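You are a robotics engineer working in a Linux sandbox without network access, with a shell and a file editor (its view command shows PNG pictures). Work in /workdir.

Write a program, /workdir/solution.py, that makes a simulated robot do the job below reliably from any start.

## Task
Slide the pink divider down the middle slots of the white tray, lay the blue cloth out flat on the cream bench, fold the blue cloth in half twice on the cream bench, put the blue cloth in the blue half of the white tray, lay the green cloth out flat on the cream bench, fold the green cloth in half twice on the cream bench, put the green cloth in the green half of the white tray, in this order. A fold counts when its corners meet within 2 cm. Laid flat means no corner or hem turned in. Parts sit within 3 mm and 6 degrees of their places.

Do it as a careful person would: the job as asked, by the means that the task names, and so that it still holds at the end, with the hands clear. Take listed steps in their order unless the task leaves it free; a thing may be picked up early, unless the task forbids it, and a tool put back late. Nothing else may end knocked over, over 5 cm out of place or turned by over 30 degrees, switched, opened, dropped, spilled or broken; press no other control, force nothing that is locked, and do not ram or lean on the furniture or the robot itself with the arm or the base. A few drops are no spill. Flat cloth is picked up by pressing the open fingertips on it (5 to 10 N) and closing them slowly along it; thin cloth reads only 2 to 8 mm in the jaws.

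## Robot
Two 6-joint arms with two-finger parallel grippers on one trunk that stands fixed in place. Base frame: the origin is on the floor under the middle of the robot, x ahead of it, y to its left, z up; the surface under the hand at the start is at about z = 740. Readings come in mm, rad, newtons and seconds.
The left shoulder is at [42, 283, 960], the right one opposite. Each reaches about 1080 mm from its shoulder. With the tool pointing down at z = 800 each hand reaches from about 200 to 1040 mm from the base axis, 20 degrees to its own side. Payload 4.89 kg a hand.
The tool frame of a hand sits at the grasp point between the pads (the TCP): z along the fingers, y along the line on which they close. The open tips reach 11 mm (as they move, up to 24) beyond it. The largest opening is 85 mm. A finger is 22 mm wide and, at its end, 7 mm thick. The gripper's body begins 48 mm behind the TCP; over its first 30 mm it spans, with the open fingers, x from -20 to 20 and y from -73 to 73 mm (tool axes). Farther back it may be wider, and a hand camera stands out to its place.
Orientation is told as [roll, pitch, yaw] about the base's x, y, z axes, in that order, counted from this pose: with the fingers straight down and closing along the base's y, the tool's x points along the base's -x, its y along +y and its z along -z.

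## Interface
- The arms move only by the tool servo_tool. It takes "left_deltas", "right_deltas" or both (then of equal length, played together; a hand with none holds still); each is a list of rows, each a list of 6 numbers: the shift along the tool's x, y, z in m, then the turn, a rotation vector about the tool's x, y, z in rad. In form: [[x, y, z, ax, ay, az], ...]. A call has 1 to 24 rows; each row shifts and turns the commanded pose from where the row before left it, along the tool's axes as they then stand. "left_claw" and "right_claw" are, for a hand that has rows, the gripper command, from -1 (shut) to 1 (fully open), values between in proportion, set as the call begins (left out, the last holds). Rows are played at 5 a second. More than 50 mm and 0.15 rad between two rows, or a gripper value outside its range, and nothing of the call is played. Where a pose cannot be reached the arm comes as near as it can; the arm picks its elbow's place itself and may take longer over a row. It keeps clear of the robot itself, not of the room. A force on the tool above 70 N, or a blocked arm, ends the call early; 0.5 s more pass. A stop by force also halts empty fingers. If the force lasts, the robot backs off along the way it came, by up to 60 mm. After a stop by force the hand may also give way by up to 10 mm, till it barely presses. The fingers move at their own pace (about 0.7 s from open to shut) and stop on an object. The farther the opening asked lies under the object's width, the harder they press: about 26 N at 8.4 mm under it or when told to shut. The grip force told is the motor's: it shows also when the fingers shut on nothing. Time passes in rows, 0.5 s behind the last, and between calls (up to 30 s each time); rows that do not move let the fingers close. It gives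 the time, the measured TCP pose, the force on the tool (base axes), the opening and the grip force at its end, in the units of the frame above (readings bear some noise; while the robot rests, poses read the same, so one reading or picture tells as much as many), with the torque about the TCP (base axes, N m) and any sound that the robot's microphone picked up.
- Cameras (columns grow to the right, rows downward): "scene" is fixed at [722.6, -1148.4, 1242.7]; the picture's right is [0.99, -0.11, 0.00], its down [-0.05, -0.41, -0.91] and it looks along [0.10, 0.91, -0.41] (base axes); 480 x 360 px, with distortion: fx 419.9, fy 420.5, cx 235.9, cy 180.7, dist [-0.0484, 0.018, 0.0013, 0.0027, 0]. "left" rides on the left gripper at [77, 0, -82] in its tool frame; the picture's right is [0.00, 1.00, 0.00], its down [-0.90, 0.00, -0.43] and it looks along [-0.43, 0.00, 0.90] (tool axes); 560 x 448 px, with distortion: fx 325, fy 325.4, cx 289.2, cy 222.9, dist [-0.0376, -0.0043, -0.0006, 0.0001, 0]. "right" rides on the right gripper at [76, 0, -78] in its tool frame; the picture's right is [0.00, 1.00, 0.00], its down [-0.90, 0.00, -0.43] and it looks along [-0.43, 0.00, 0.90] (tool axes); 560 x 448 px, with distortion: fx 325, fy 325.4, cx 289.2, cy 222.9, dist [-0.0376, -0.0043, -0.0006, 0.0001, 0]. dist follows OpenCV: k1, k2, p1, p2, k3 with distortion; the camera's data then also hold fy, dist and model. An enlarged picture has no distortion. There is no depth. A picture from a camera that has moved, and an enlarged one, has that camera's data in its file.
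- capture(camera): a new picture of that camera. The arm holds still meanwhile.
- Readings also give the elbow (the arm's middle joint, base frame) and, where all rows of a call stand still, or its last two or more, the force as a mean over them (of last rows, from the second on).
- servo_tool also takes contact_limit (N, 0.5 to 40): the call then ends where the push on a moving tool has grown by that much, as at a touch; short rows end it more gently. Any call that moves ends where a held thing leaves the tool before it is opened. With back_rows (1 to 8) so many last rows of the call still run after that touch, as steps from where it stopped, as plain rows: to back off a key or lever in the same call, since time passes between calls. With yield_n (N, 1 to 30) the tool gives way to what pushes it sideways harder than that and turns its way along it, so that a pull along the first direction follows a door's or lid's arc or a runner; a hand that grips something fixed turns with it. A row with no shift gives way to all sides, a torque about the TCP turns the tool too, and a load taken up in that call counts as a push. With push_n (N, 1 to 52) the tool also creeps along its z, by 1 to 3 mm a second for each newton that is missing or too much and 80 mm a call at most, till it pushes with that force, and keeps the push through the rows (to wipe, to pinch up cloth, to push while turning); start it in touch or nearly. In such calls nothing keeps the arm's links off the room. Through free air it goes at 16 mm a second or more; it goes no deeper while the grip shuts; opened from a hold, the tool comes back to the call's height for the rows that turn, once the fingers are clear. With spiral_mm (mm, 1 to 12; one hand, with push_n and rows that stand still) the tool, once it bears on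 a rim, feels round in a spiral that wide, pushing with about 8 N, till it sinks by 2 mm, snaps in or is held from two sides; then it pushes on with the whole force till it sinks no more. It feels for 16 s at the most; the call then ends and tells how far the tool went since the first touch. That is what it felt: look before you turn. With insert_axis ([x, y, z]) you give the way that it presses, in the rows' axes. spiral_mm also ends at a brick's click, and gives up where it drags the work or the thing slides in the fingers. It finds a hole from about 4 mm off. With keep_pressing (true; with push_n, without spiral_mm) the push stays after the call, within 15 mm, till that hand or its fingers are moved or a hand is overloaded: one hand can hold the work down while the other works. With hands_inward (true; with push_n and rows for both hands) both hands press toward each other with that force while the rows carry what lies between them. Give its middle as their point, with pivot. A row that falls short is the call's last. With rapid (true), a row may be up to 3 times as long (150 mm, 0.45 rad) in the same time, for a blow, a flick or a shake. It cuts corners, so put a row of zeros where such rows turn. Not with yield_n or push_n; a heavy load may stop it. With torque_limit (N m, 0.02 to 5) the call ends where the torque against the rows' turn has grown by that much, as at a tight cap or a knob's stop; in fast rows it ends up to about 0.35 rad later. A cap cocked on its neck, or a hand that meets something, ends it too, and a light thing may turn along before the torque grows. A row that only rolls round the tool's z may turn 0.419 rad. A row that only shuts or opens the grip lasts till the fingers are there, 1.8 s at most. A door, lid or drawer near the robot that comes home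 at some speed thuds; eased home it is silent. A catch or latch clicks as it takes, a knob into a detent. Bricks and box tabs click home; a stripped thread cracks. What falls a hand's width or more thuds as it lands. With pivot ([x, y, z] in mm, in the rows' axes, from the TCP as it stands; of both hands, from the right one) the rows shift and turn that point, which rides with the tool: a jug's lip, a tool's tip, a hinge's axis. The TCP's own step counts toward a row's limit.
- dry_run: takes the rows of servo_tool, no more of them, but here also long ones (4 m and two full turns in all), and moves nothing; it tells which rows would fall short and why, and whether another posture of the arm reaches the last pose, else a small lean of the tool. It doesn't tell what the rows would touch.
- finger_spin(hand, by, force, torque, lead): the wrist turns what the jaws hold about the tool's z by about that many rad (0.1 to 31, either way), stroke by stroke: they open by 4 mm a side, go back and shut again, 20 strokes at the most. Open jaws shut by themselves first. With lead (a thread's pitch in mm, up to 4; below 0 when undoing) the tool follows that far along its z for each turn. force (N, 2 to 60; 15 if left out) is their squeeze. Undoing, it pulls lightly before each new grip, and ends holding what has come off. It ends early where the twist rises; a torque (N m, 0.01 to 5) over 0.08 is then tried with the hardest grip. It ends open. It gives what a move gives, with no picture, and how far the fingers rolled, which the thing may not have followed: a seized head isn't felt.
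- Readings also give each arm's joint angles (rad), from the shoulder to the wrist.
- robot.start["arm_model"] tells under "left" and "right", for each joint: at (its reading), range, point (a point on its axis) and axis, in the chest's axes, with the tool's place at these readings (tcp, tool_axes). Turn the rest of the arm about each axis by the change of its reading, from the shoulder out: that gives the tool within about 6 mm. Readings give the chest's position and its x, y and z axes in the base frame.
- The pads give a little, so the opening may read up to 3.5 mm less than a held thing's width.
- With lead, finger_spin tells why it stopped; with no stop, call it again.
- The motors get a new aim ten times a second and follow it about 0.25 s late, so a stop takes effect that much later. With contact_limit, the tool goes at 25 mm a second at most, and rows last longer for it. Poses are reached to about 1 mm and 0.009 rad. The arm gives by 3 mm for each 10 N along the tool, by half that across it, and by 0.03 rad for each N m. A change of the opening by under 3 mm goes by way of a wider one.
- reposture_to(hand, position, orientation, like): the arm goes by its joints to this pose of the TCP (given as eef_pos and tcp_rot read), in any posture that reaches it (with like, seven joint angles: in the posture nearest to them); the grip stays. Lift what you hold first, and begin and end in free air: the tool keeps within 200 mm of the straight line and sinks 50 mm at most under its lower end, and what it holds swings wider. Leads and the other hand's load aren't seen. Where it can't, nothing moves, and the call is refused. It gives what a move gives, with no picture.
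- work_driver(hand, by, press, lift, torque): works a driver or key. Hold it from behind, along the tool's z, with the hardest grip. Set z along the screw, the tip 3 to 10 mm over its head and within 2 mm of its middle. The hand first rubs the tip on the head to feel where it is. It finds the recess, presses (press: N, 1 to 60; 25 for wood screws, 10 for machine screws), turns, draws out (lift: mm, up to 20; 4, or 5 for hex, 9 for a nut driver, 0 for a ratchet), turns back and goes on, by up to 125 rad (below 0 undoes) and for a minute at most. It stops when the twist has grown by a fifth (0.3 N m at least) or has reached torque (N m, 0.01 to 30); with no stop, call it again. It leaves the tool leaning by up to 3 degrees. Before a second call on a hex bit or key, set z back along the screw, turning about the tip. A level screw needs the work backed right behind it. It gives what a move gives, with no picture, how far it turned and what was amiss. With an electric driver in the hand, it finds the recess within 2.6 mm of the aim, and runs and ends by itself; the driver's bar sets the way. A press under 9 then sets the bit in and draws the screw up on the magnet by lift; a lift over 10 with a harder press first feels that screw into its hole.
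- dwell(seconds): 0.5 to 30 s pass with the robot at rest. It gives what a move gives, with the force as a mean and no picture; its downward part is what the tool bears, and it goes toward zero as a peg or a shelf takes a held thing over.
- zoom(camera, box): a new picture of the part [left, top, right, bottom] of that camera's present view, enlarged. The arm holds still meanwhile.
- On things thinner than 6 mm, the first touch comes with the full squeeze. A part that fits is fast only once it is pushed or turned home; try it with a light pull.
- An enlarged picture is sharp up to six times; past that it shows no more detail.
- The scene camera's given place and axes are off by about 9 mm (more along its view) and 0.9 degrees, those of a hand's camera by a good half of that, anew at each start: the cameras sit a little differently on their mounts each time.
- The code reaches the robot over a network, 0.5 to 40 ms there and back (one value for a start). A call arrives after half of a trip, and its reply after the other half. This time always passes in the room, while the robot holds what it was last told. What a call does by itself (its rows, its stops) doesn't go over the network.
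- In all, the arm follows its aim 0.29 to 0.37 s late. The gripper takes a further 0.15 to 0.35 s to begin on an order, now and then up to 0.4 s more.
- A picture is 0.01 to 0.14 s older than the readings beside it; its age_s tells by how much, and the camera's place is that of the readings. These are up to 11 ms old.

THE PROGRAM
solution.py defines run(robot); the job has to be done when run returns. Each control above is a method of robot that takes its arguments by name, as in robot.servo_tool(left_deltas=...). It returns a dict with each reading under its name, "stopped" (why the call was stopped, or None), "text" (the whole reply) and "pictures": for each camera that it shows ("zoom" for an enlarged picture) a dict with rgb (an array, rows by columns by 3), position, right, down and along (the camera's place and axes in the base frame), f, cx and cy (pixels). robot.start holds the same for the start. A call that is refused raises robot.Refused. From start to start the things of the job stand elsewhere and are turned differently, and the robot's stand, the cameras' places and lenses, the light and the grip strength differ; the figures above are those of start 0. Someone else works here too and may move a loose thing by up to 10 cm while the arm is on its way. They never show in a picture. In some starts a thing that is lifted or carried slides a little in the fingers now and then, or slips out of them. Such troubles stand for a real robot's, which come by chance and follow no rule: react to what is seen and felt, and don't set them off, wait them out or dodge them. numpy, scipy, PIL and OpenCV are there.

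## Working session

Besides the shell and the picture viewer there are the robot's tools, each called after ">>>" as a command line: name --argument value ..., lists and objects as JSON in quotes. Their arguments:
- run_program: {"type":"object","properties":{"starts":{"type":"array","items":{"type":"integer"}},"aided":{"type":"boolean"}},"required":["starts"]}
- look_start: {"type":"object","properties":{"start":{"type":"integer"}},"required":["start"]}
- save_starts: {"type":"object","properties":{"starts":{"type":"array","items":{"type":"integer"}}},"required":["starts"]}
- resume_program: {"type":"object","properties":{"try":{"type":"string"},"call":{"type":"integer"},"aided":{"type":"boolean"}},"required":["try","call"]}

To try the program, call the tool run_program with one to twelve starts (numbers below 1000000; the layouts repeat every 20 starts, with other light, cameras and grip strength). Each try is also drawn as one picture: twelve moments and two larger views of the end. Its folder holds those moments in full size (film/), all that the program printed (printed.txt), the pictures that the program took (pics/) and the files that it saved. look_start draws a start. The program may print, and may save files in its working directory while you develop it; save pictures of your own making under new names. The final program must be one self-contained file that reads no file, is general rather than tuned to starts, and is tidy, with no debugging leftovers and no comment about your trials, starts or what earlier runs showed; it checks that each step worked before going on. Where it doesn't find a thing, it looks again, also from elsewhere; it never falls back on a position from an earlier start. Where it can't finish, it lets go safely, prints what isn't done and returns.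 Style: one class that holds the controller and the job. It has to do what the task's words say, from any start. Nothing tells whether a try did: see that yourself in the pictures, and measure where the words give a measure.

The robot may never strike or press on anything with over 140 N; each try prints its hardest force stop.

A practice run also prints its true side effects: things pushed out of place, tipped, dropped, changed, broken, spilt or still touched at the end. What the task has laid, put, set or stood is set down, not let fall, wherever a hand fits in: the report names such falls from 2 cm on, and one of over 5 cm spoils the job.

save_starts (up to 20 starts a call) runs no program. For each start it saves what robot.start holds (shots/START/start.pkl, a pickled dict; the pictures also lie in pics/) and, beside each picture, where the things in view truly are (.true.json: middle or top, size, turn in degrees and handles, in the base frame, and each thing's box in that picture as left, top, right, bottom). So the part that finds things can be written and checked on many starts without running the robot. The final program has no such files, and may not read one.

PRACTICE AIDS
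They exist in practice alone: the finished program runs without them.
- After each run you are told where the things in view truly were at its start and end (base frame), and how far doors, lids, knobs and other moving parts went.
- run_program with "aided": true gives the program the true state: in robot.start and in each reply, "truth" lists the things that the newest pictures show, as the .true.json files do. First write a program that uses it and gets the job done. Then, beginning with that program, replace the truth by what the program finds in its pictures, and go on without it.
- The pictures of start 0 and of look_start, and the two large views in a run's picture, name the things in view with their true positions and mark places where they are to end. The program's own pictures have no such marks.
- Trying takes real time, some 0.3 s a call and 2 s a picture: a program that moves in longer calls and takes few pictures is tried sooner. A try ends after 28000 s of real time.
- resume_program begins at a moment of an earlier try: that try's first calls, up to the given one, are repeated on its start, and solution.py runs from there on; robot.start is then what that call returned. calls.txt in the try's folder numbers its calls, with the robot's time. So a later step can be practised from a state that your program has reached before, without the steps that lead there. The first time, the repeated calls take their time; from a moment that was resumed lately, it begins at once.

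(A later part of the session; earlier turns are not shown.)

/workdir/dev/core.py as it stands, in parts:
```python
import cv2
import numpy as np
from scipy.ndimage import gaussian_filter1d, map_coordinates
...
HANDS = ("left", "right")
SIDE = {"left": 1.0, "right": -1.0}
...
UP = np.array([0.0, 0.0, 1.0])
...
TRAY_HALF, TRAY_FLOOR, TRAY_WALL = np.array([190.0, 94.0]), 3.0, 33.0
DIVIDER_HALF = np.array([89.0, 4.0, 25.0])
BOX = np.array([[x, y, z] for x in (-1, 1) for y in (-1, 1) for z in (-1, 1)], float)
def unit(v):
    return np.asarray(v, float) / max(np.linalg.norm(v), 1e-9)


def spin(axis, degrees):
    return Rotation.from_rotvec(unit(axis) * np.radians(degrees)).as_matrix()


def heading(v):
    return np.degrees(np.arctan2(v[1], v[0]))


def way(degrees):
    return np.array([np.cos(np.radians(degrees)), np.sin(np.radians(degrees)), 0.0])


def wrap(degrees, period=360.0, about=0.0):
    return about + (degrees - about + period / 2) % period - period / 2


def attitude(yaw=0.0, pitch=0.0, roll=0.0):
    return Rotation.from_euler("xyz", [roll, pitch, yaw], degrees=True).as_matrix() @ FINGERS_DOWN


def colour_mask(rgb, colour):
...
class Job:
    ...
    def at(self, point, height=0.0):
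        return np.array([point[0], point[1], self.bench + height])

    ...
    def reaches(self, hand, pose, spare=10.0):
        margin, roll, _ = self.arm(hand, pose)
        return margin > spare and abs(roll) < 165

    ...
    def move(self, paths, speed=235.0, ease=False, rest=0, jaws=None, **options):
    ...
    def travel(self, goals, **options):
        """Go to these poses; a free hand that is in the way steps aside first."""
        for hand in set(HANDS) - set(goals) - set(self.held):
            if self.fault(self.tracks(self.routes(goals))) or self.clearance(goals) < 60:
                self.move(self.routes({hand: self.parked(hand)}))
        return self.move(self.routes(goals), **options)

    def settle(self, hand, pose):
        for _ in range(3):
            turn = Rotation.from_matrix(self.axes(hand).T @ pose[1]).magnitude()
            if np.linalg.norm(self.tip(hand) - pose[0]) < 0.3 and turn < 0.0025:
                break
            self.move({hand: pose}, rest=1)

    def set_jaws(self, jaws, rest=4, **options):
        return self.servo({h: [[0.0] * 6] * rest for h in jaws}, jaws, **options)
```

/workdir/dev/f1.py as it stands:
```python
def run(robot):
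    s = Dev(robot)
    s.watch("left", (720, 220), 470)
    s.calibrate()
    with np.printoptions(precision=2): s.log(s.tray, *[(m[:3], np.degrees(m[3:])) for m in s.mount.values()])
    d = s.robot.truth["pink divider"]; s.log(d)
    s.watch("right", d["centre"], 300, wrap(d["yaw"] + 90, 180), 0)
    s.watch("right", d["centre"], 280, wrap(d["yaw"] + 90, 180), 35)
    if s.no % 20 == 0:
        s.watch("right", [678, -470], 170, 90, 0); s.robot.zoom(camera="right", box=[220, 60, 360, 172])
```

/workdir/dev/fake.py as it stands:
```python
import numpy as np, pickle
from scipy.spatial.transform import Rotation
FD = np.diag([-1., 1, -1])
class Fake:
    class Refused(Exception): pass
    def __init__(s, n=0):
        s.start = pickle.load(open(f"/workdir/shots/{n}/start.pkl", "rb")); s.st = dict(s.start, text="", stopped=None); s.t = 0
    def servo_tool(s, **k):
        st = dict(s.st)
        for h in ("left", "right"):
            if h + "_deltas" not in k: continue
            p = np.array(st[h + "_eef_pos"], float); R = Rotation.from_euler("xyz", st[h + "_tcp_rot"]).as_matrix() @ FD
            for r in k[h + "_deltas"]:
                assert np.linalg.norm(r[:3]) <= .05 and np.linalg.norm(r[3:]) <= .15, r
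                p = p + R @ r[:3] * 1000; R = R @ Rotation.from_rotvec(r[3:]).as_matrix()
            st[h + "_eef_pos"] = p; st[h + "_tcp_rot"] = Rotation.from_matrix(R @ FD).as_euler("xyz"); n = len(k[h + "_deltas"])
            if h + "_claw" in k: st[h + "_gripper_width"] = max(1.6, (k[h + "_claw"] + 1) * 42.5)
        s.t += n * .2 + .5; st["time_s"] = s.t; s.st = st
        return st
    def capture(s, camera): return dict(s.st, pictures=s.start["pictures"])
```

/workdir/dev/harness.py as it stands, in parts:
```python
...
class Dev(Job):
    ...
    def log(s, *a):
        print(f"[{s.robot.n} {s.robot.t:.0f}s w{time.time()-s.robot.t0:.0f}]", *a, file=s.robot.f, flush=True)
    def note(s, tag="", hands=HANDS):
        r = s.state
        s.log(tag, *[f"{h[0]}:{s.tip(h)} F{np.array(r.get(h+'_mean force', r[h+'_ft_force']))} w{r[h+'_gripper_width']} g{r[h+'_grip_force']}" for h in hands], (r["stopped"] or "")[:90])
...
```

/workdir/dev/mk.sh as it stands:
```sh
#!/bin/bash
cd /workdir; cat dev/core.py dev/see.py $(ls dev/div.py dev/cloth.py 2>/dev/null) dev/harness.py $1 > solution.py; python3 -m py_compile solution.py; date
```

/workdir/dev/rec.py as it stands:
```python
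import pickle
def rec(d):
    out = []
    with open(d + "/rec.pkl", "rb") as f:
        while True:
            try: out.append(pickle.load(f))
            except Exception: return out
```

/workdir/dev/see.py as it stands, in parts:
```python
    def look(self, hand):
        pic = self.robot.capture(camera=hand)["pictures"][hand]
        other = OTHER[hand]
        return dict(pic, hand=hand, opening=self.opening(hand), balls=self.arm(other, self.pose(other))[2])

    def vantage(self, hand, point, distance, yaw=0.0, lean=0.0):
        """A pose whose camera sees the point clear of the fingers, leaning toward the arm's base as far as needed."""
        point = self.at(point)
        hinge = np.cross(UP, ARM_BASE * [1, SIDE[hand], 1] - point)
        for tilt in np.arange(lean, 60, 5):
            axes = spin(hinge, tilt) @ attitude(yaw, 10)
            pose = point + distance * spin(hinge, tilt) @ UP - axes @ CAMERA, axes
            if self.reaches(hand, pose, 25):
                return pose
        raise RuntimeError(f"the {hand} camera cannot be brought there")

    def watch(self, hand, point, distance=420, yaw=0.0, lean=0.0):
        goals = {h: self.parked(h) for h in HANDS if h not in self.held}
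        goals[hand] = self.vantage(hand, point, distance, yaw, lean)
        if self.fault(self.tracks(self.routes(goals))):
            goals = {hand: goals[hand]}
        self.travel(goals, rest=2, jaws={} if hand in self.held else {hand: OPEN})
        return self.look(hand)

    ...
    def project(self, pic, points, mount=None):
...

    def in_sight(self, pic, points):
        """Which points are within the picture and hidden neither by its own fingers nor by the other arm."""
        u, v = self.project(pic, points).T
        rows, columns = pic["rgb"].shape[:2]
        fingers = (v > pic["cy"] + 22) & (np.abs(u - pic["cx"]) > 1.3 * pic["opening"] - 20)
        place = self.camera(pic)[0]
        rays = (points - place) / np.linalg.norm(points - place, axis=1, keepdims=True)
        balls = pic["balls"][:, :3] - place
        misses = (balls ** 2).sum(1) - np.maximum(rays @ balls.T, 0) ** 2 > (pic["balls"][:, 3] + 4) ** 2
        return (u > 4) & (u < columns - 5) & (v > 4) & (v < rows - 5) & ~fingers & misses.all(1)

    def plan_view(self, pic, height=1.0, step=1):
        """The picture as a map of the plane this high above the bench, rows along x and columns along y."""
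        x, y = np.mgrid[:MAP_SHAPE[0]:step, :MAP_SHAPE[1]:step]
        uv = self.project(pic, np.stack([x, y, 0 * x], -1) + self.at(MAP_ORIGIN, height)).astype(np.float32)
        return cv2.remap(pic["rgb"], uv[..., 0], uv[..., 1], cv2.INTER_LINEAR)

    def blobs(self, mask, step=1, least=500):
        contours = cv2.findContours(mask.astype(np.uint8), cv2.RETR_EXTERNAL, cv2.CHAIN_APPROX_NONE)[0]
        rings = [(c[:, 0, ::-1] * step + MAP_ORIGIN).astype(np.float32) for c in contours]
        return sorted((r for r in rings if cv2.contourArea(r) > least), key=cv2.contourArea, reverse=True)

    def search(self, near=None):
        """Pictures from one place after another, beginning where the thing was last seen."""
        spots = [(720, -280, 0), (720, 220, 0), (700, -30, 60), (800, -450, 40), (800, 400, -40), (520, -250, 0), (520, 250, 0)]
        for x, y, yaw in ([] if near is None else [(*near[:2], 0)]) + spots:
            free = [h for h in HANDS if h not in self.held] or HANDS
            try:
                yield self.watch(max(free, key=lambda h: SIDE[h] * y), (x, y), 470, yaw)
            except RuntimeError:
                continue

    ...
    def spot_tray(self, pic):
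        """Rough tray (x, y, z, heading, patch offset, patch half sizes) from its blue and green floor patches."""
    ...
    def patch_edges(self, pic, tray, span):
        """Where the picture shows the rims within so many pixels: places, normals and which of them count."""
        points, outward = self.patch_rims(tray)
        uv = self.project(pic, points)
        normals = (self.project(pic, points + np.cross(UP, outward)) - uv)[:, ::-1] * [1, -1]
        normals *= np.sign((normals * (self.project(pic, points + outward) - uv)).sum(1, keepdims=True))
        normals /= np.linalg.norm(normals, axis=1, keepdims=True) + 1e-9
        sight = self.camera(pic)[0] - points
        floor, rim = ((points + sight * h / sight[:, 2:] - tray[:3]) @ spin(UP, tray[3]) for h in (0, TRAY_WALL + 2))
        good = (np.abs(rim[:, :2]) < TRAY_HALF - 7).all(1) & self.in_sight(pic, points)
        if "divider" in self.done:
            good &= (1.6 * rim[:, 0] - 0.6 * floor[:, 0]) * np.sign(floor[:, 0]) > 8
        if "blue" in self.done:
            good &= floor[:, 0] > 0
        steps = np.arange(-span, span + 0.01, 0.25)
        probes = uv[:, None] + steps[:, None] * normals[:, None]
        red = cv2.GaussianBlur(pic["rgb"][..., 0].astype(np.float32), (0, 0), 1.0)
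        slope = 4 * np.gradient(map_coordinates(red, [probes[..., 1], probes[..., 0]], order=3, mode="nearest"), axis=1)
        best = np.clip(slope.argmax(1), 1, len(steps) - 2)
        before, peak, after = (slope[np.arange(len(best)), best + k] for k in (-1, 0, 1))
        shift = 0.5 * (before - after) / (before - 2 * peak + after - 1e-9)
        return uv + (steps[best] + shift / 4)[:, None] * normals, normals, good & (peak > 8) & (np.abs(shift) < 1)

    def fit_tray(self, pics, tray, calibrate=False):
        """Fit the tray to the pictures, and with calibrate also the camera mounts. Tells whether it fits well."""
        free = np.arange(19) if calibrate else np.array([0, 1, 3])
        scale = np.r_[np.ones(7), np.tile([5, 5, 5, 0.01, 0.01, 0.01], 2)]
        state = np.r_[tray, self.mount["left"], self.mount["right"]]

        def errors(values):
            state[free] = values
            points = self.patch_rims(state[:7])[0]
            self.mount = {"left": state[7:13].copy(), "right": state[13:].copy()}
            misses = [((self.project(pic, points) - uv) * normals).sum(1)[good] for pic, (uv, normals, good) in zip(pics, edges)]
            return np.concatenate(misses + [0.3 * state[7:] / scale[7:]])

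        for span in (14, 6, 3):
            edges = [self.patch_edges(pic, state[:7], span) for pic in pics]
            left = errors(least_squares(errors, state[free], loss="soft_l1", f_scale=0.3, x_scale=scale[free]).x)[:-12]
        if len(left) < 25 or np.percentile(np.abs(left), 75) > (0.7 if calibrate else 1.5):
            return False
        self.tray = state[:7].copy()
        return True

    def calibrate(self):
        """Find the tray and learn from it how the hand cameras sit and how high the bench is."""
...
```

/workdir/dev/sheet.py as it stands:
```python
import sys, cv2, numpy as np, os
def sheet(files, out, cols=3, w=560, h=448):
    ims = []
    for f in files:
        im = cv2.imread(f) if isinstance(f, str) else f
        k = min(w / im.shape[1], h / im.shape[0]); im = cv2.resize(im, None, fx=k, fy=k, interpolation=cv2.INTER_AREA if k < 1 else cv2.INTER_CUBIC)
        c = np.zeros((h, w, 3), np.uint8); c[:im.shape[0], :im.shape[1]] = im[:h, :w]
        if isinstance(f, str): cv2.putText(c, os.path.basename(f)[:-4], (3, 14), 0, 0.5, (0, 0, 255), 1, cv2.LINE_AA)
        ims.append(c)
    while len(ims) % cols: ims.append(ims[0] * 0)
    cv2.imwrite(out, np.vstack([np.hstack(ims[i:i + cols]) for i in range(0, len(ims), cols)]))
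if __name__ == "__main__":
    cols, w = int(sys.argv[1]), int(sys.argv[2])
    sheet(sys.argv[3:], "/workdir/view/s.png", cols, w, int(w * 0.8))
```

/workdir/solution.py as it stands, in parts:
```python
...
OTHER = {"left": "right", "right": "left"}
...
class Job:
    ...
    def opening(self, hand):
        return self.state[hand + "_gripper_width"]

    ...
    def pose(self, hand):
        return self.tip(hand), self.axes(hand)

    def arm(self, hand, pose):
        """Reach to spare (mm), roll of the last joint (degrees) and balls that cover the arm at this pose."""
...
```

>>> run_program --starts '[0,1,2,5,8,9]' --aided true

```text
start 0: the program ran to its end; ended at 39 s after 23 calls; force stops 0; side effects: none; picture: runs/019_start0/film.png
truly, at the start (base frame, mm): pink divider middle [882.0, -98.0, 769.0], turned -117.0 degrees; blue cloth middle [591.0, 192.0, 758.0], its own corners [[541.0, 289.0, 742.0], [538.0, 195.0, 741.0], [585.0, 93.0, 741.0], [669.0, 233.0, 742.0]], 31% lying open; cream bench top [768.0, -76.0, 740.0], turned -90.0 degrees; blue half of the white tray top [582.0, -386.0, 743.0], turned -90.0 degrees; green cloth middle [808.0, 244.0, 755.0], its own corners [[793.0, 214.0, 745.0], [809.0, 119.0, 741.0], [855.0, 172.0, 741.0], [855.0, 356.0, 741.0]], 37% lying open; green half of the white tray top [774.0, -386.0, 743.0], turned -90.0 degrees; white cloth tray middle [678.0, -386.0, 758.0], turned -90.0 degrees
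truly, at the end (base frame, mm): pink divider middle [882.0, -98.0, 769.0], turned -117.0 degrees; blue cloth middle [591.0, 192.0, 758.0], its own corners [[541.0, 289.0, 742.0], [538.0, 195.0, 741.0], [585.0, 93.0, 741.0], [669.0, 233.0, 742.0]], 31% lying open; cream bench top [768.0, -76.0, 740.0], turned -90.0 degrees; blue half of the white tray top [582.0, -386.0, 743.0], turned -90.0 degrees; green cloth middle [808.0, 244.0, 755.0], its own corners [[793.0, 214.0, 745.0], [809.0, 119.0, 741.0], [855.0, 172.0, 741.0], [855.0, 356.0, 741.0]], 37% lying open; green half of the white tray top [774.0, -386.0, 743.0], turned -90.0 degrees; white cloth tray middle [678.0, -386.0, 758.0], turned -90.0 degrees; wooden stand middle [882.0, -98.0, 749.0], turned -117.0 degrees; orange club t-shirt middle [671.0, 648.0, 785.0], its own corners (two of the hem, then the upper outer ends) [[630.0, 577.0, 742.0], [657.0, 615.0, 741.0], [790.0, 589.0, 745.0], [702.0, 582.0, 744.0]], the middle of its top edge [697.0, 645.0, 841.0], 14% lying open

start 1: the program ran to its end; ended at 33 s after 20 calls; force stops 0; side effects: none; picture: runs/019_start1/film.png
truly, at the start (base frame, mm): pink divider middle [885.0, -176.0, 769.0], turned -54.0 degrees; blue cloth middle [591.0, 192.0, 758.0], its own corners [[541.0, 289.0, 742.0], [538.0, 195.0, 741.0], [585.0, 93.0, 741.0], [669.0, 233.0, 742.0]], 31% lying open; cream bench top [768.0, -76.0, 740.0], turned -90.0 degrees; blue half of the white tray top [582.0, -386.0, 743.0], turned -90.0 degrees; green cloth middle [808.0, 244.0, 755.0], its own corners [[793.0, 214.0, 745.0], [809.0, 119.0, 741.0], [855.0, 172.0, 741.0], [855.0, 356.0, 741.0]], 37% lying open; green half of the white tray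 top [774.0, -386.0, 743.0], turned -90.0 degrees; white cloth tray middle [678.0, -386.0, 758.0], turned -90.0 degrees; wooden stand middle [885.0, -176.0, 749.0], turned -54.0 degrees
truly, at the end (base frame, mm): pink divider middle [885.0, -176.0, 769.0], turned -54.0 degrees; blue cloth middle [591.0, 192.0, 758.0], its own corners [[541.0, 289.0, 742.0], [538.0, 195.0, 741.0], [585.0, 93.0, 741.0], [669.0, 233.0, 742.0]], 31% lying open; cream bench top [768.0, -76.0, 740.0], turned -90.0 degrees; blue half of the white tray top [582.0, -386.0, 743.0], turned -90.0 degrees; green cloth middle [808.0, 244.0, 755.0], its own corners [[793.0, 214.0, 745.0], [809.0, 119.0, 741.0], [855.0, 172.0, 741.0], [855.0, 356.0, 741.0]], 37% lying open; green half of the white tray top [774.0, -386.0, 743.0], turned -90.0 degrees; wooden stand middle [885.0, -176.0, 749.0], turned -54.0 degrees; white cloth tray middle [678.0, -386.0, 758.0], turned -90.0 degrees; orange club t-shirt middle [671.0, 648.0, 785.0], its own corners (two of the hem, then the upper outer ends) [[630.0, 577.0, 742.0], [657.0, 615.0, 741.0], [790.0, 589.0, 745.0], [702.0, 582.0, 744.0]], the middle of its top edge [697.0, 645.0, 841.0], 14% lying open

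start 2: the program ran to its end; ended at 33 s after 20 calls; force stops 0; side effects: none; picture: runs/019_start2/film.png
truly, at the start (base frame, mm): pink divider middle [886.0, -69.0, 769.0], turned -53.0 degrees; blue cloth middle [591.0, 192.0, 758.0], its own corners [[541.0, 289.0, 742.0], [538.0, 195.0, 741.0], [585.0, 93.0, 741.0], [669.0, 233.0, 742.0]], 31% lying open; cream bench top [768.0, -76.0, 740.0], turned -90.0 degrees; blue half of the white tray top [582.0, -386.0, 743.0], turned -90.0 degrees; green cloth middle [808.0, 244.0, 755.0], its own corners [[793.0, 214.0, 745.0], [809.0, 119.0, 741.0], [855.0, 172.0, 741.0], [855.0, 356.0, 741.0]], 37% lying open; green half of the white tray top [774.0, -386.0, 743.0], turned -90.0 degrees; white cloth tray middle [678.0, -386.0, 758.0], turned -90.0 degrees
truly, at the end (base frame, mm): pink divider middle [886.0, -69.0, 769.0], turned -53.0 degrees; blue cloth middle [591.0, 192.0, 758.0], its own corners [[541.0, 289.0, 742.0], [538.0, 195.0, 741.0], [585.0, 93.0, 741.0], [669.0, 233.0, 742.0]], 31% lying open; cream bench top [768.0, -76.0, 740.0], turned -90.0 degrees; blue half of the white tray top [582.0, -386.0, 743.0], turned -90.0 degrees; green cloth middle [808.0, 244.0, 755.0], its own corners [[793.0, 214.0, 745.0], [809.0, 119.0, 741.0], [855.0, 172.0, 741.0], [855.0, 356.0, 741.0]], 37% lying open; green half of the white tray top [774.0, -386.0, 743.0], turned -90.0 degrees; wooden stand middle [886.0, -69.0, 749.0], turned -53.0 degrees; white cloth tray middle [678.0, -386.0, 758.0], turned -90.0 degrees; orange club t-shirt middle [671.0, 648.0, 785.0], its own corners (two of the hem, then the upper outer ends) [[630.0, 577.0, 742.0], [657.0, 615.0, 741.0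], [790.0, 589.0, 745.0], [702.0, 582.0, 744.0]], the middle of its top edge [697.0, 645.0, 841.0], 14% lying open

start 5: the program ran to its end; ended at 35 s after 20 calls; force stops 0; side effects: none; picture: runs/019_start5/film.png
truly, at the start (base frame, mm): pink divider middle [869.0, -150.0, 769.0], turned -118.0 degrees; blue cloth middle [591.0, 192.0, 758.0], its own corners [[541.0, 289.0, 742.0], [538.0, 195.0, 741.0], [585.0, 93.0, 741.0], [669.0, 233.0, 742.0]], 31% lying open; cream bench top [768.0, -76.0, 740.0], turned -90.0 degrees; blue half of the white tray top [582.0, -386.0, 743.0], turned -90.0 degrees; green cloth middle [808.0, 244.0, 755.0], its own corners [[793.0, 214.0, 745.0], [809.0, 119.0, 741.0], [855.0, 172.0, 741.0], [855.0, 356.0, 741.0]], 37% lying open; green half of the white tray top [774.0, -386.0, 743.0], turned -90.0 degrees; white cloth tray middle [678.0, -386.0, 758.0], turned -90.0 degrees; orange club t-shirt middle [671.0, 648.0, 785.0], its own corners (two of the hem, then the upper outer ends) [[630.0, 577.0, 742.0], [657.0, 615.0, 741.0], [790.0, 589.0, 745.0], [702.0, 582.0, 744.0]], the middle of its top edge [697.0, 645.0, 841.0], 14% lying open
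truly, at the end (base frame, mm): pink divider middle [869.0, -150.0, 769.0], turned -118.0 degrees; blue cloth middle [591.0, 192.0, 758.0], its own corners [[541.0, 289.0, 742.0], [538.0, 195.0, 741.0], [585.0, 93.0, 741.0], [669.0, 233.0, 742.0]], 31% lying open; cream bench top [768.0, -76.0, 740.0], turned -90.0 degrees; blue half of the white tray top [582.0, -386.0, 743.0], turned -90.0 degrees; green cloth middle [808.0, 244.0, 755.0], its own corners [[793.0, 214.0, 745.0], [809.0, 119.0, 741.0], [855.0, 172.0, 741.0], [855.0, 356.0, 741.0]], 37% lying open; green half of the white tray top [774.0, -386.0, 743.0], turned -90.0 degrees; wooden stand middle [869.0, -150.0, 749.0], turned -118.0 degrees; white cloth tray middle [678.0, -386.0, 758.0], turned -90.0 degrees; orange club t-shirt middle [671.0, 648.0, 785.0], its own corners (two of the hem, then the upper outer ends) [[630.0, 577.0, 742.0], [657.0, 615.0, 741.0], [790.0, 589.0, 745.0], [702.0, 582.0, 744.0]], the middle of its top edge [697.0, 645.0, 841.0], 14% lying open

start 8: the program ran to its end; ended at 33 s after 20 calls; force stops 0; side effects: none; picture: runs/019_start8/film.png
truly, at the start (base frame, mm): pink divider middle [887.0, -18.0, 769.0], turned -70.0 degrees; blue cloth middle [591.0, 192.0, 758.0], its own corners [[541.0, 290.0, 742.0], [538.0, 196.0, 741.0], [584.0, 94.0, 741.0], [669.0, 233.0, 742.0]], 31% lying open; cream bench top [768.0, -76.0, 740.0], turned -90.0 degrees; blue half of the white tray top [582.0, -386.0, 743.0], turned -90.0 degrees; green cloth middle [808.0, 245.0, 755.0], its own corners [[793.0, 214.0, 745.0], [809.0, 119.0, 741.0], [855.0, 172.0, 741.0], [855.0, 357.0, 741.0]], 37% lying open; green half of the white tray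 top [774.0, -386.0, 743.0], turned -90.0 degrees; white cloth tray middle [678.0, -386.0, 758.0], turned -90.0 degrees; wooden stand middle [887.0, -18.0, 749.0], turned -70.0 degrees
truly, at the end (base frame, mm): pink divider middle [887.0, -18.0, 769.0], turned -70.0 degrees; blue cloth middle [591.0, 192.0, 758.0], its own corners [[541.0, 290.0, 742.0], [538.0, 196.0, 741.0], [584.0, 94.0, 741.0], [669.0, 233.0, 742.0]], 31% lying open; cream bench top [768.0, -76.0, 740.0], turned -90.0 degrees; blue half of the white tray top [582.0, -386.0, 743.0], turned -90.0 degrees; green cloth middle [808.0, 245.0, 755.0], its own corners [[793.0, 214.0, 745.0], [809.0, 119.0, 741.0], [855.0, 172.0, 741.0], [855.0, 357.0, 741.0]], 37% lying open; green half of the white tray top [774.0, -386.0, 743.0], turned -90.0 degrees; wooden stand middle [887.0, -18.0, 749.0], turned -70.0 degrees; orange club t-shirt middle [671.0, 648.0, 785.0], its own corners (two of the hem, then the upper outer ends) [[630.0, 577.0, 742.0], [656.0, 616.0, 741.0], [789.0, 590.0, 745.0], [702.0, 583.0, 744.0]], the middle of its top edge [697.0, 646.0, 841.0], 14% lying open; white cloth tray middle [678.0, -386.0, 758.0], turned -90.0 degrees

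start 9: the program ran to its end; ended at 33 s after 20 calls; force stops 0; side effects: none; picture: runs/019_start9/film.png
truly, at the start (base frame, mm): pink divider middle [888.0, -93.0, 769.0], turned -53.0 degrees; blue cloth middle [591.0, 192.0, 758.0], its own corners [[541.0, 289.0, 742.0], [538.0, 195.0, 741.0], [585.0, 93.0, 741.0], [669.0, 233.0, 742.0]], 31% lying open; cream bench top [768.0, -76.0, 740.0], turned -90.0 degrees; blue half of the white tray top [582.0, -386.0, 743.0], turned -90.0 degrees; green cloth middle [808.0, 244.0, 755.0], its own corners [[793.0, 214.0, 745.0], [809.0, 119.0, 741.0], [855.0, 172.0, 741.0], [855.0, 356.0, 741.0]], 37% lying open; green half of the white tray top [774.0, -386.0, 743.0], turned -90.0 degrees; white cloth tray middle [678.0, -386.0, 758.0], turned -90.0 degrees
truly, at the end (base frame, mm): pink divider middle [888.0, -93.0, 769.0], turned -53.0 degrees; blue cloth middle [591.0, 192.0, 758.0], its own corners [[541.0, 289.0, 742.0], [538.0, 195.0, 741.0], [585.0, 93.0, 741.0], [669.0, 233.0, 742.0]], 31% lying open; cream bench top [768.0, -76.0, 740.0], turned -90.0 degrees; blue half of the white tray top [582.0, -386.0, 743.0], turned -90.0 degrees; green cloth middle [808.0, 244.0, 755.0], its own corners [[793.0, 214.0, 745.0], [809.0, 119.0, 741.0], [855.0, 172.0, 741.0], [855.0, 356.0, 741.0]], 37% lying open; green half of the white tray top [774.0, -386.0, 743.0], turned -90.0 degrees; wooden stand middle [888.0, -93.0, 749.0], turned -53.0 degrees; white cloth tray middle [678.0, -386.0, 758.0], turned -90.0 degrees; orange club t-shirt middle [671.0, 648.0, 785.0], its own corners (two of the hem, then the upper outer ends) [[630.0, 577.0, 742.0], [657.0, 615.0, 741.0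], [790.0, 589.0, 745.0], [702.0, 582.0, 744.0]], the middle of its top edge [697.0, 645.0, 841.0], 14% lying open
```

```bash
cd /workdir; cat runs/019_*/log.txt | cut -c1-260; python3 dev/sheet.py 4 400 $(ls runs/019_start0/pics/*.png | grep -v /000_)
```

```text
[16 29s w42] [ 690.13 -388.06  730.75   -0.74   94.99   72.28   81.4 ] (array([ 4.13, -2.21, 23.4 ]), array([-0.36, -0.33,  1.23])) (array([ 12.03, -10.23,  21.27]), array([-0.77, -2.1 ,  0.69]))
[16 29s w42] {'name': 'pink divider', 'centre': [882.0, -98.0, 769.0], 'size': [178.0, 8.0, 50.0], 'yaw': -117.0, 'tilt': 0, 'foot_top_z': [744.0, 794.0]}
[16 29s w42] [ 671.36 -376.41  761.74   -1.48   95.7    79.85   78.1 ] (array([ 3.19,  5.08, -8.22]), array([ 0.63, -0.51,  1.63])) (array([  0.25, -11.7 , -25.27]), array([-1.64, -1.26,  1.58]))
[16 29s w42] {'name': 'pink divider', 'centre': [885.0, -176.0, 769.0], 'size': [178.0, 8.0, 50.0], 'yaw': -54.0, 'tilt': 0, 'foot_top_z': [744.0, 794.0]}
[16 29s w46] [ 678.79 -385.43  742.24    0.36   96.7    80.6    79.67] (array([ 6.09, -3.15, -2.43]), array([-0.2 , -0.03,  0.15])) (array([-4.13, -3.97, -2.22]), array([-0.16,  0.2 , -0.25]))
[16 29s w46] {'name': 'pink divider', 'centre': [886.0, -69.0, 769.0], 'size': [178.0, 8.0, 50.0], 'yaw': -53.0, 'tilt': 0, 'foot_top_z': [744.0, 794.0]}
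[16 28s w42] [ 677.95 -386.11  743.69    0.11   96.48   80.4    79.43] (array([ 2.14, -3.03, -2.35]), array([-0.81,  0.21, -0.24])) (array([ 1.62, -3.8 , -1.19]), array([-0.53, -0.16,  0.09]))
[16 28s w42] {'name': 'pink divider', 'centre': [869.0, -150.0, 769.0], 'size': [178.0, 8.0, 50.0], 'yaw': -118.0, 'tilt': 0, 'foot_top_z': [744.0, 794.0]}
[16 28s w41] [ 677.25 -385.35  743.26   -0.11  115.93   99.89   79.36] (array([ 2.92, -4.88, -4.78]), array([-0.27,  1.12,  0.08])) (array([-2.05, -3.92, -4.87]), array([ 0.01, -0.08,  0.06]))
[16 28s w41] {'name': 'pink divider', 'centre': [887.0, -18.0, 769.0], 'size': [178.0, 8.0, 50.0], 'yaw': -70.0, 'tilt': 0, 'foot_top_z': [744.0, 794.0]}
[16 29s w41] [ 677.92 -385.58  743.12    0.05   96.46   80.37   79.39] (array([-1.84, -2.74, 12.99]), array([0.11, 0.45, 0.06])) (array([-1.74,  3.55, -0.88]), array([0.55, 0.23, 0.46]))
[16 29s w41] {'name': 'pink divider', 'centre': [888.0, -93.0, 769.0], 'size': [178.0, 8.0, 50.0], 'yaw': -53.0, 'tilt': 0, 'foot_top_z': [744.0, 794.0]}
```

View /workdir/view/s.png

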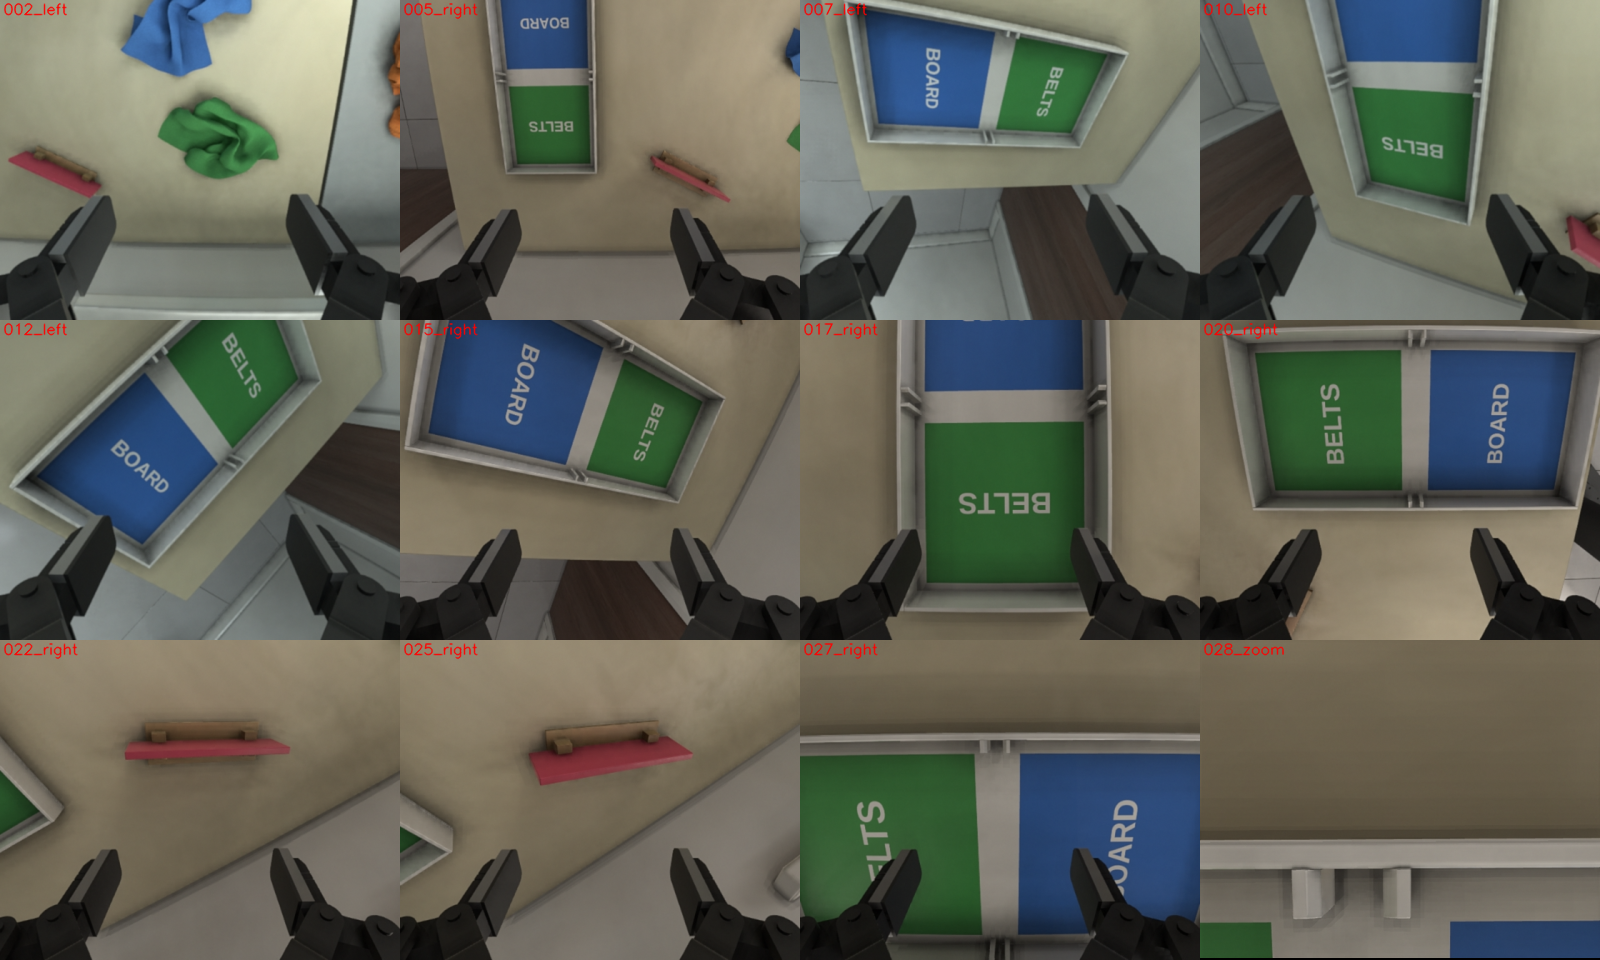

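```bash
cd /workdir && cat > dev/replay.py <<'EOF'
import sys, glob, json, pickle, cv2, numpy as np
sys.path.insert(0, '/workdir/dev'); sys.path.insert(0, '/workdir')
from rec import rec
import solution as S
class R0:
    Refused = Exception
    def __init__(s, st): s.start = st
def load(d, rgb=True):
    """job and list of pics (with n, truth, state) of a run"""
    R = rec(d); j = S.Job(R0(R[0][3])); out = []; truth = {}
    caps = [r for r in R if r[1] == "capture" and r[2]["camera"] != "scene"]
    files = sorted((f for f in glob.glob(d + "/pics/*.png") if f.endswith(("left.png", "right.png"))), key=lambda f: int(f.split("/")[-1].split("_")[0]))
    pos = [json.load(open(f[:-4] + ".json"))["position"] for f in files]; k = 0
    for n, name, kw, r, pics in R:
        for t in r.get("truth") or []: truth[t["name"]] = t
        if "left_eef_pos" in r: j.state = r
        if name == "capture" and kw["camera"] != "scene":
            h = kw["camera"]; o = S.OTHER[h]
            m = [i for i in range(k, len(files)) if np.abs(np.array(pos[i]) - pics[h]["position"]).max() < 0.06]
            if not m: continue
            k = m[0] + 1; f = files[m[0]]
            out.append(dict(pics[h], rgb=cv2.imread(f)[:, :, ::-1].copy() if rgb else None, hand=h, opening=j.opening(h), balls=j.arm(o, j.pose(o))[2], n=n, truth=dict(truth), state=j.state, file=f))
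    try: j.mount, j.tray, j.bench = pickle.load(open(d + "/cal.pkl", "rb"))
    except Exception: pass
    return j, out
EOF
python3 - <<'EOF'
p='/workdir/dev/see.py'; s=open(p).read()
s=s.replace('''        red = cv2.GaussianBlur(pic["rgb"][..., 0].astype(np.float32), (0, 0), 1.0)
        slope = 4 * np.gradient(map_coordinates(red, [probes''','''        rgb = cv2.GaussianBlur(pic["rgb"].astype(np.float32), (0, 0), 1.0)
        pale = rgb[..., 0] if span < 3 else 150 * rgb[..., 0] / (rgb.max(2) + 5)
        slope = 4 * np.gradient(map_coordinates(pale, [probes''')
s=s.replace("good & (peak > 8)","good & (peak > 5)")
s=s.replace("for span in (14, 6, 3):","for span in (24, 10, 4, 2):")
s=s.replace("(0.7 if calibrate else 1.5)","(0.4 if calibrate else 1.0)")
s=s.replace("        if len(left) < 25 or","        self.dbg = len(left), np.percentile(np.abs(left), 75)\n        if len(left) < 25 or")
open(p,'w').write(s)
EOF
dev/mk.sh dev/f1.py; cat > dev/t1.py <<'EOF'
from replay import *
import time
np.set_printoptions(precision=2)
for d in sorted(glob.glob("/workdir/runs/019_*")):
    j, P = load(d); t0 = time.time()
    t = j.spot_tray(P[1]); ok = j.fit_tray(P[1:8], t, True)
    print(d[-7:], t[:4], ok, j.tray, j.dbg, round(time.time() - t0, 1))
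    T = j.tray.copy()
    for p in P[1:8]:
        ok = j.fit_tray([p], T + [3, -3, 0, 1, 0, 0, 0]); print("  ", p["hand"][0], int(ok), (j.tray - T)[[0, 1, 3]], end="")
    print()
EOF
python3 dev/t1.py
```

```text
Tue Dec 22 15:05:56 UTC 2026
_start0 [ 695.5 -391.5  743.     0. ] True [ 677.59 -386.14  743.9     0.03   96.63   80.51   79.52] (692, np.float64(0.2246528229049631)) 0.8
   r 1 [ 0.04  0.01 -0.04]   l 1 [ 0.05 -0.04  0.05]   l 1 [ 0.24 -0.01  0.03]   l 1 [0.27 0.23 0.01]   r 1 [-0.12 -0.03 -0.01]   r 1 [ 0.   -0.12 -0.02]   r 1 [-0.21 -0.01  0.01]
_start1 [ 690. -371.  743.   -0.] True [ 678.32 -385.79  743.15    0.06   96.63   80.42   79.45] (671, np.float64(0.22411555422838308)) 0.7
   r 1 [-0.   -0.07 -0.09]   l 1 [-0.01  0.04  0.04]   l 1 [-0.26  0.1  -0.02]   l 1 [-0.47 -0.05 -0.01]   r 1 [0.34 0.1  0.03]   r 1 [-0.03 -0.08 -0.03]   r 1 [ 0.13  0.02 -0.01]
_start2 [ 692.5 -382.   743.     0. ] True [ 678.79 -385.43  742.24    0.36   96.7    80.6    79.67] (666, np.float64(0.22820967812008464)) 0.7
   r 1 [-0.04 -0.04 -0.07]   l 1 [0.16 0.06 0.04]   l 1 [0.28 0.07 0.06]   l 1 [0.02 0.33 0.02]   r 1 [ 0.01 -0.18  0.04]   r 1 [-0.08 -0.16 -0.01]   r 1 [-0.12 -0.01  0.  ]
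_start5 [ 690.5 -387.5  743.    -0. ] True [ 677.95 -386.11  743.71    0.11   96.49   80.41   79.43] (658, np.float64(0.17578559790278472)) 0.7
   r 1 [-0.06 -0.05 -0.02]   l 1 [-0.02 -0.02  0.02]   l 1 [0.2  0.02 0.05]   l 1 [ 0.11  0.13 -0.01]   r 1 [-0.01 -0.09  0.01]   r 1 [-0.02 -0.04 -0.  ]   r 1 [-0.08  0.    0.  ]
_start8 [ 692.5 -382.   743.     0. ] True [ 677.27 -385.34  743.16   -0.1    96.73   80.64   79.59] (669, np.float64(0.25051879512661074)) 0.7
   r 1 [-0.03  0.03 -0.04]   l 1 [-0.03 -0.08 -0.01]   l 1 [-0.48  0.01 -0.06]   l 1 [-0.33 -0.22 -0.05]   r 1 [ 0.21  0.1  -0.01]   r 1 [0.02 0.04 0.01]   r 1 [0.17 0.02 0.01]
_start9 [ 692.  -386.5  743.     0. ] True [ 677.93 -385.58  743.12    0.05   96.45   80.37   79.39] (688, np.float64(0.20102740048881185)) 0.8
   r 1 [-0.01 -0.14 -0.06]   l 1 [-0.11 -0.01 -0.04]   l 1 [-0.1   0.15  0.01]   l 1 [-0.19 -0.09 -0.05]   r 1 [0.31 0.05 0.03]   r 1 [-0.04 -0.09  0.01]   r 1 [ 0.07  0.02 -0.01]
```

```bash
cd /workdir && cat > dev/t2.py <<'EOF'
from replay import *
from fake import Fake
j = S.Job(Fake())
for n in range(20):
    t = [t for f in glob.glob(f"/workdir/shots/{n}/pics/*.true.json") for t in json.load(open(f))["things"] if t["name"] == "pink divider"][0]
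    p = np.array(t["centre"]) + [0, 0, 3]; out = []
    for h in S.HANDS:
        out.append([int(j.arm(h, (p, S.attitude(t["yaw"] + 180, k)))[0]) for k in (-40, -20, 0, 20, 40)])
    print(n, t["centre"][:2], t["yaw"], out)
print([[int(j.arm(h, (np.array([678,-386,772]), S.attitude(90, k)))[0]) for k in (-40, -20, 0, 20, 40)] for h in S.HANDS])
EOF
python3 dev/t2.py
```

```text
0 [882.0, -98.0] -117.0 [[-77, -61, -49, -44, -47], [155, 106, 39, -34, -109]]
1 [885.0, -176.0] -54.0 [[-281, -189, -96, -11, 49], [-18, 25, 62, 89, 104]]
2 [886.0, -69.0] -53.0 [[-218, -129, -38, 44, 104], [-38, -3, 24, 44, 52]]
3 [910.0, -86.0] -82.0 [[-193, -129, -67, -11, 29], [36, 27, 8, -16, -45]]
4 [907.0, -119.0] -115.0 [[-116, -97, -82, -73, -72], [132, 86, 23, -46, -117]]
5 [869.0, -150.0] -118.0 [[-101, -82, -67, -59, -59], [182, 134, 69, -2, -75]]
6 [834.0, 20.0] -71.0 [[-93, -20, 51, 115, 163], [49, 45, 31, 11, -13]]
7 [902.0, -150.0] -94.0 [[-197, -145, -95, -51, -18], [90, 69, 38, 0, -42]]
8 [887.0, -18.0] -70.0 [[-161, -87, -13, 52, 101], [5, 8, 2, -10, -28]]
9 [888.0, -93.0] -53.0 [[-234, -144, -52, 31, 91], [-35, 1, 31, 53, 64]]
10 [883.0, 18.0] -77.0 [[-121, -56, 6, 62, 103], [22, 10, -10, -37, -69]]
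11 [896.0, -152.0] -107.0 [[-156, -122, -91, -66, -50], [131, 94, 44, -12, -72]]
12 [897.0, -122.0] -71.0 [[-231, -153, -75, -5, 46], [18, 30, 33, 29, 19]]
13 [865.0, -55.0] -103.0 [[-79, -44, -12, 12, 27], [132, 92, 38, -22, -85]]
14 [899.0, -42.0] -65.0 [[-195, -115, -35, 36, 89], [-17, -3, 1, 0, -8]]
15 [904.0, -150.0] -108.0 [[-157, -125, -96, -74, -59], [125, 87, 36, -22, -83]]
16 [868.0, -56.0] -105.0 [[-76, -43, -15, 5, 18], [133, 92, 36, -27, -92]]
17 [871.0, -9.0] -120.0 [[-1, 5, 4, -3, -19], [142, 88, 12, -69, -152]]
18 [857.0, 8.0] -75.0 [[-110, -42, 24, 85, 129], [44, 35, 17, -7, -36]]
19 [870.0, -97.0] -83.0 [[-167, -102, -39, 17, 59], [81, 70, 50, 23, -8]]
[[-250, -172, -94, -23, 28], [289, 303, 305, 295, 277]]
```

```bash
cd /workdir && cat > dev/div.py <<'EOF'
    def pink_extremes(self, pic):
        """Directions in the picture, and how far the pink region reaches in each where nothing cuts it off."""
        mask = colour_mask(cv2.resize(pic["rgb"], None, fx=2, fy=2, interpolation=cv2.INTER_CUBIC), "pink").astype(np.uint8)
        contours = cv2.findContours(cv2.morphologyEx(mask, cv2.MORPH_OPEN, np.ones((3, 3))), cv2.RETR_EXTERNAL, cv2.CHAIN_APPROX_NONE)[0]
        areas = [cv2.contourArea(c) for c in contours]
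        if max(areas, default=0) < 500:
            return np.zeros((0, 2)), np.zeros(0)
        points = np.vstack([c[:, 0] for c, area in zip(contours, areas) if area > 0.1 * max(areas)]) / 2 - 0.25
        directions = np.array([way(a)[:2] for a in range(0, 360, 5)])
        outermost = points[(points @ directions.T).argmax(0)]
        free = self.uncovered(pic, outermost)
        return directions[free], (outermost * directions).sum(1)[free]

    def fit_divider(self, pics, centre, axes, slack):
        """Fit the divider's pose to its silhouettes; slack is the leeway along (mm) and about (degrees) its own axes."""
        extremes = [self.pink_extremes(pic) for pic in pics]

        def pose(values):
            change = values[:6] * slack
            return centre + axes @ change[:3], axes @ Rotation.from_rotvec(np.radians(change[3:])).as_matrix()

        def errors(values):
            middle, turn = pose(values)
            corners = middle + BOX * DIVIDER_HALF @ turn.T
            misses = [(self.project(pic, corners) @ directions.T).max(0) - reach - values[6] for pic, (directions, reach) in zip(pics, extremes)]
            return np.concatenate(misses + [2 * values])

        values = least_squares(errors, np.zeros(7), loss="soft_l1").x
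        values = least_squares(errors, values, loss="cauchy", f_scale=0.8).x
        left = np.abs(errors(values)[:-7])
        return *pose(values), np.median(left) if len(left) > 20 else np.inf

    def find_divider(self, near=None):
        for pic in self.search(near):
            rings = self.blobs(colour_mask(self.plan_view(pic, 25, 2), "pink"), 2)
            if not rings:
                continue
            middle, size, turn = cv2.minAreaRect(rings[0])
            turn += 90 * (size[1] > size[0])
            hand = "left" if middle[1] > 100 else "right"
            across = wrap(turn + 90, 180, -20 * SIDE[hand])
            pics = [self.watch(hand, middle, 290, across, 35), self.watch(hand, middle, 270, across)]
            standing = self.fit_divider(pics, self.at(middle, 28.5), spin(UP, turn), [30, 30, 3, 1, 1, 15])
            lying = self.fit_divider(pics, self.at(middle, 4), spin(UP, turn) @ spin([1, 0, 0], 90), [30, 30, 10, 15, 5, 15])
            centre, axes, misfit = min(standing, lying, key=lambda fit: fit[2])
            self.log("divider", centre, heading(axes[:, 0]), axes[2] * 57.3, standing[2], lying[2])
            if misfit < 1.5:
                return centre, axes
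        raise RuntimeError("the divider was not found")

    def slot(self):
        return self.tray[:3] + DIVIDER_HALF[2] * UP, spin(UP, self.tray[3] + 90)

    def divider_grip(self, centre, axes):
        """The most upright grip on the top edge that reaches both the standing divider and the slots."""
        seat, seat_axes = self.slot()
        choices = []
        for hand, flip, turn, pitch, lean in product(HANDS, (0, 180), (0, 180), (0, 15, -15, 28, -28, 40, -40), (0, 3, -3, 6, -6)):
            tilt = spin(axes[:, 0], lean) @ axes
            grip = centre - 17 * axes[:, 2] + 20 * tilt[:, 2], tilt @ attitude(flip, pitch)
            goal = seat + 50 * UP, seat_axes @ spin(UP, turn) @ attitude(flip, pitch)
            if all(self.reaches(hand, pose) for pose in (grip, (grip[0] + 45 * UP, grip[1]), goal)):
                rolls = sum(abs(self.arm(hand, pose)[1] + 40 * SIDE[hand]) for pose in (grip, goal))
                choices.append((abs(pitch) + 10 * abs(lean) + rolls / 20, hand, grip, tilt, turn))
        if not choices:
            raise RuntimeError("the divider is out of reach")
        return min(choices, key=lambda choice: choice[0])[1:]

    def carry_divider(self, centre, axes):
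        hand, (point, tool), axes, turn = self.divider_grip(centre, axes)
        self.travel({hand: (point + 45 * UP, tool)}, jaws={hand: 50}, rest=2)
        if self.fit_divider([self.look(hand)], centre, axes, [1, 1, 1, 1, 0.3, 0.5])[2] > 6:
            self.log("divider moved")
            return
        if not self.move({hand: (point, tool)}, contact_limit=8):
            self.move({hand: (point + 45 * UP, tool)})
            return
        self.settle(hand, (point, tool))
        self.set_jaws({hand: 0}, rest=1)
        self.note("grip", [hand])
        tip, tool = self.pose(hand)
        offset = tool.T @ (centre - tip) * [1, 0, 1]
        length = unit(tool.T @ axes[:, 0] * [1, 0, 1])
        thickness = np.round(tool.T @ axes[:, 1])
        inner = np.c_[length, thickness, np.cross(length, thickness)]
        self.held[hand] = "divider"
        self.move({hand: (tip + 45 * UP, None)}, speed=80)

        def aim(height):
            seat, seat_axes = self.slot()
            goal = seat_axes @ spin(UP, turn) @ inner.T
            return seat + height * UP - goal @ offset, goal

        for attempt in range(5):
            if not 3 < self.opening(hand) < 12:
                break
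            self.travel({hand: aim(90)}, ease=True, rest=2)
            pics = [self.look(hand), self.watch(OTHER[hand], self.tray + 0, 380, 60 * SIDE[hand], 35, 70)]
            self.log("tray", self.fit_tray(pics, self.tray), self.tray * 10)
            tip, tool = self.pose(hand)
            centre, axes, misfit = self.fit_divider(pics, tip + tool @ offset, tool @ inner, [2, 0.3, 2, 0.1, 2, 0.3])
            self.log("in hand", (tool.T @ (centre - tip) - offset) * 10, Rotation.from_matrix(inner.T @ tool.T @ axes).as_rotvec() * 573, misfit, centre, self.robot.truth.get("pink divider"))
            offset, inner = tool.T @ (centre - tip), tool.T @ axes
            self.move({hand: aim(TRAY_WALL + 5)}, rest=1)
            self.settle(hand, aim(TRAY_WALL + 5))
            self.log("tray", self.fit_tray([self.look(hand)] + pics, self.tray), self.tray * 10)
            self.settle(hand, aim(TRAY_WALL + 5))
            self.move({hand: aim(-4)}, contact_limit=6)
            self.note("down", [hand]); self.log(self.tip(hand) - aim(0)[0])
            if self.tip(hand)[2] - aim(0)[0][2] < 4:
                break
        self.set_jaws({hand: 40}, rest=1)
        del self.held[hand]
        self.move({hand: (self.tip(hand) + 50 * UP, None)})

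    def insert_divider(self):
        near = None
        for _ in range(6):
            centre, axes = self.find_divider(near)
            seat, seat_axes = self.slot()
            if np.linalg.norm(centre - seat) < 3.5 and abs(axes[:, 1] @ seat_axes[:, 1]) > 0.997:
                return
            self.carry_divider(centre, axes)
            near = self.tray
        raise RuntimeError("the divider would not go into its slots")

EOF
python3 - <<'EOF'
p='/workdir/dev/see.py'; s=open(p).read()
s=s.replace('''    def in_sight(self, pic, points):
        """Which points are within the picture and hidden neither by its own fingers nor by the other arm."""
        u, v = self.project(pic, points).T
        rows, columns = pic["rgb"].shape[:2]
        fingers = (v > pic["cy"] + 22) & (np.abs(u - pic["cx"]) > 1.3 * pic["opening"] - 20)
''','''    def uncovered(self, pic, pixels):
        u, v = pixels.T
        rows, columns = pic["rgb"].shape[:2]
        fingers = (v > pic["cy"] + 15 + pic["opening"] / 4) & (np.abs(u - pic["cx"]) > 1.45 * pic["opening"] - 22)
        return (u > 4) & (u < columns - 5) & (v > 4) & (v < rows - 5) & ~fingers

    def in_sight(self, pic, points):
        """Which points are within the picture and hidden neither by its own fingers nor by the other arm."""
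''')
s=s.replace("return (u > 4) & (u < columns - 5) & (v > 4) & (v < rows - 5) & ~fingers & misses.all(1)","return self.uncovered(pic, self.project(pic, points)) & misses.all(1)")
s=s.replace("def vantage(self, hand, point, distance, yaw=0.0, lean=0.0):","def vantage(self, hand, point, distance, yaw, lean):").replace("        point = self.at(point)\n        hinge","        hinge")
s=s.replace("distance=420, yaw=0.0, lean=0.0):","distance=420, yaw=0.0, lean=0.0, height=0.0):").replace("self.vantage(hand, point, distance, yaw, lean)\n","self.vantage(hand, self.at(point, height), distance, yaw, lean)\n")
s=s.replace("[(720, -280, 0), (720, 220, 0)","[(630, -260, 0), (630, 220, 0)")
open(p,'w').write(s)
p='/workdir/dev/core.py'; s=open(p).read()
s=s.replace("import cv2\n","from itertools import product\n\nimport cv2\n",1)
open(p,'w').write(s)
EOF
cat > dev/f2.py <<'EOF'
def run(robot):
    s = Dev(robot)
    s.calibrate(); pickle.dump((s.mount, s.tray, s.bench), open("cal.pkl", "wb"))
    with np.printoptions(precision=2): s.log(s.tray)
    s.insert_divider()
EOF
dev/mk.sh dev/f2.py; cat > dev/t3.py <<'EOF'
from replay import *
np.set_printoptions(precision=2)
for d in sorted(glob.glob("/workdir/runs/019_*")):
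    j, P = load(d); j.log = print
    j.fit_tray(P[1:8], j.spot_tray(P[1]), True); j.bench = j.tray[2] - 3
    j.search = lambda near: [P[1]]; q = P[8:10]; j.watch = lambda *a: q.pop()
    c, A = j.find_divider(); t = P[9]["truth"]["pink divider"]; print("    ", t["centre"], t["yaw"])
    h, g, tilt, turn = j.divider_grip(c, A); print("    ", h, g[0], S.Rotation.from_matrix(g[1] @ S.FINGERS_DOWN).as_euler("xyz", True), turn)
EOF
python3 dev/t3.py
```

```text
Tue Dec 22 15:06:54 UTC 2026
divider [882.21 -98.08 767.56] 62.75583280784387 [-0.34 -0.07 57.3 ] 0.23442668227524877 0.23770224236172877
     [882.0, -98.0, 769.0] -117.0
     right [882.21 -98.06 770.56] [-0.07  0.34 62.76] 0
divider [ 885.69 -175.78  768.44] 125.63944863526119 [ -0.29   0.07 -57.3 ] 0.20980539429822542 0.2073366376755037
     [885.0, -176.0, 769.0] -54.0Traceback (most recent call last):
  File "/workdir/dev/t3.py", line 8, in <module>
    h, g, tilt, turn = j.divider_grip(c, A); print("    ", h, g[0], S.Rotation.from_matrix(g[1] @ S.FINGERS_DOWN).as_euler("xyz", True), turn)
                       ~~~~~~~~~~~~~~^^^^^^
  File "/workdir/solution.py", line 441, in divider_grip
    raise RuntimeError("the divider is out of reach")
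RuntimeError: the divider is out of reach
```

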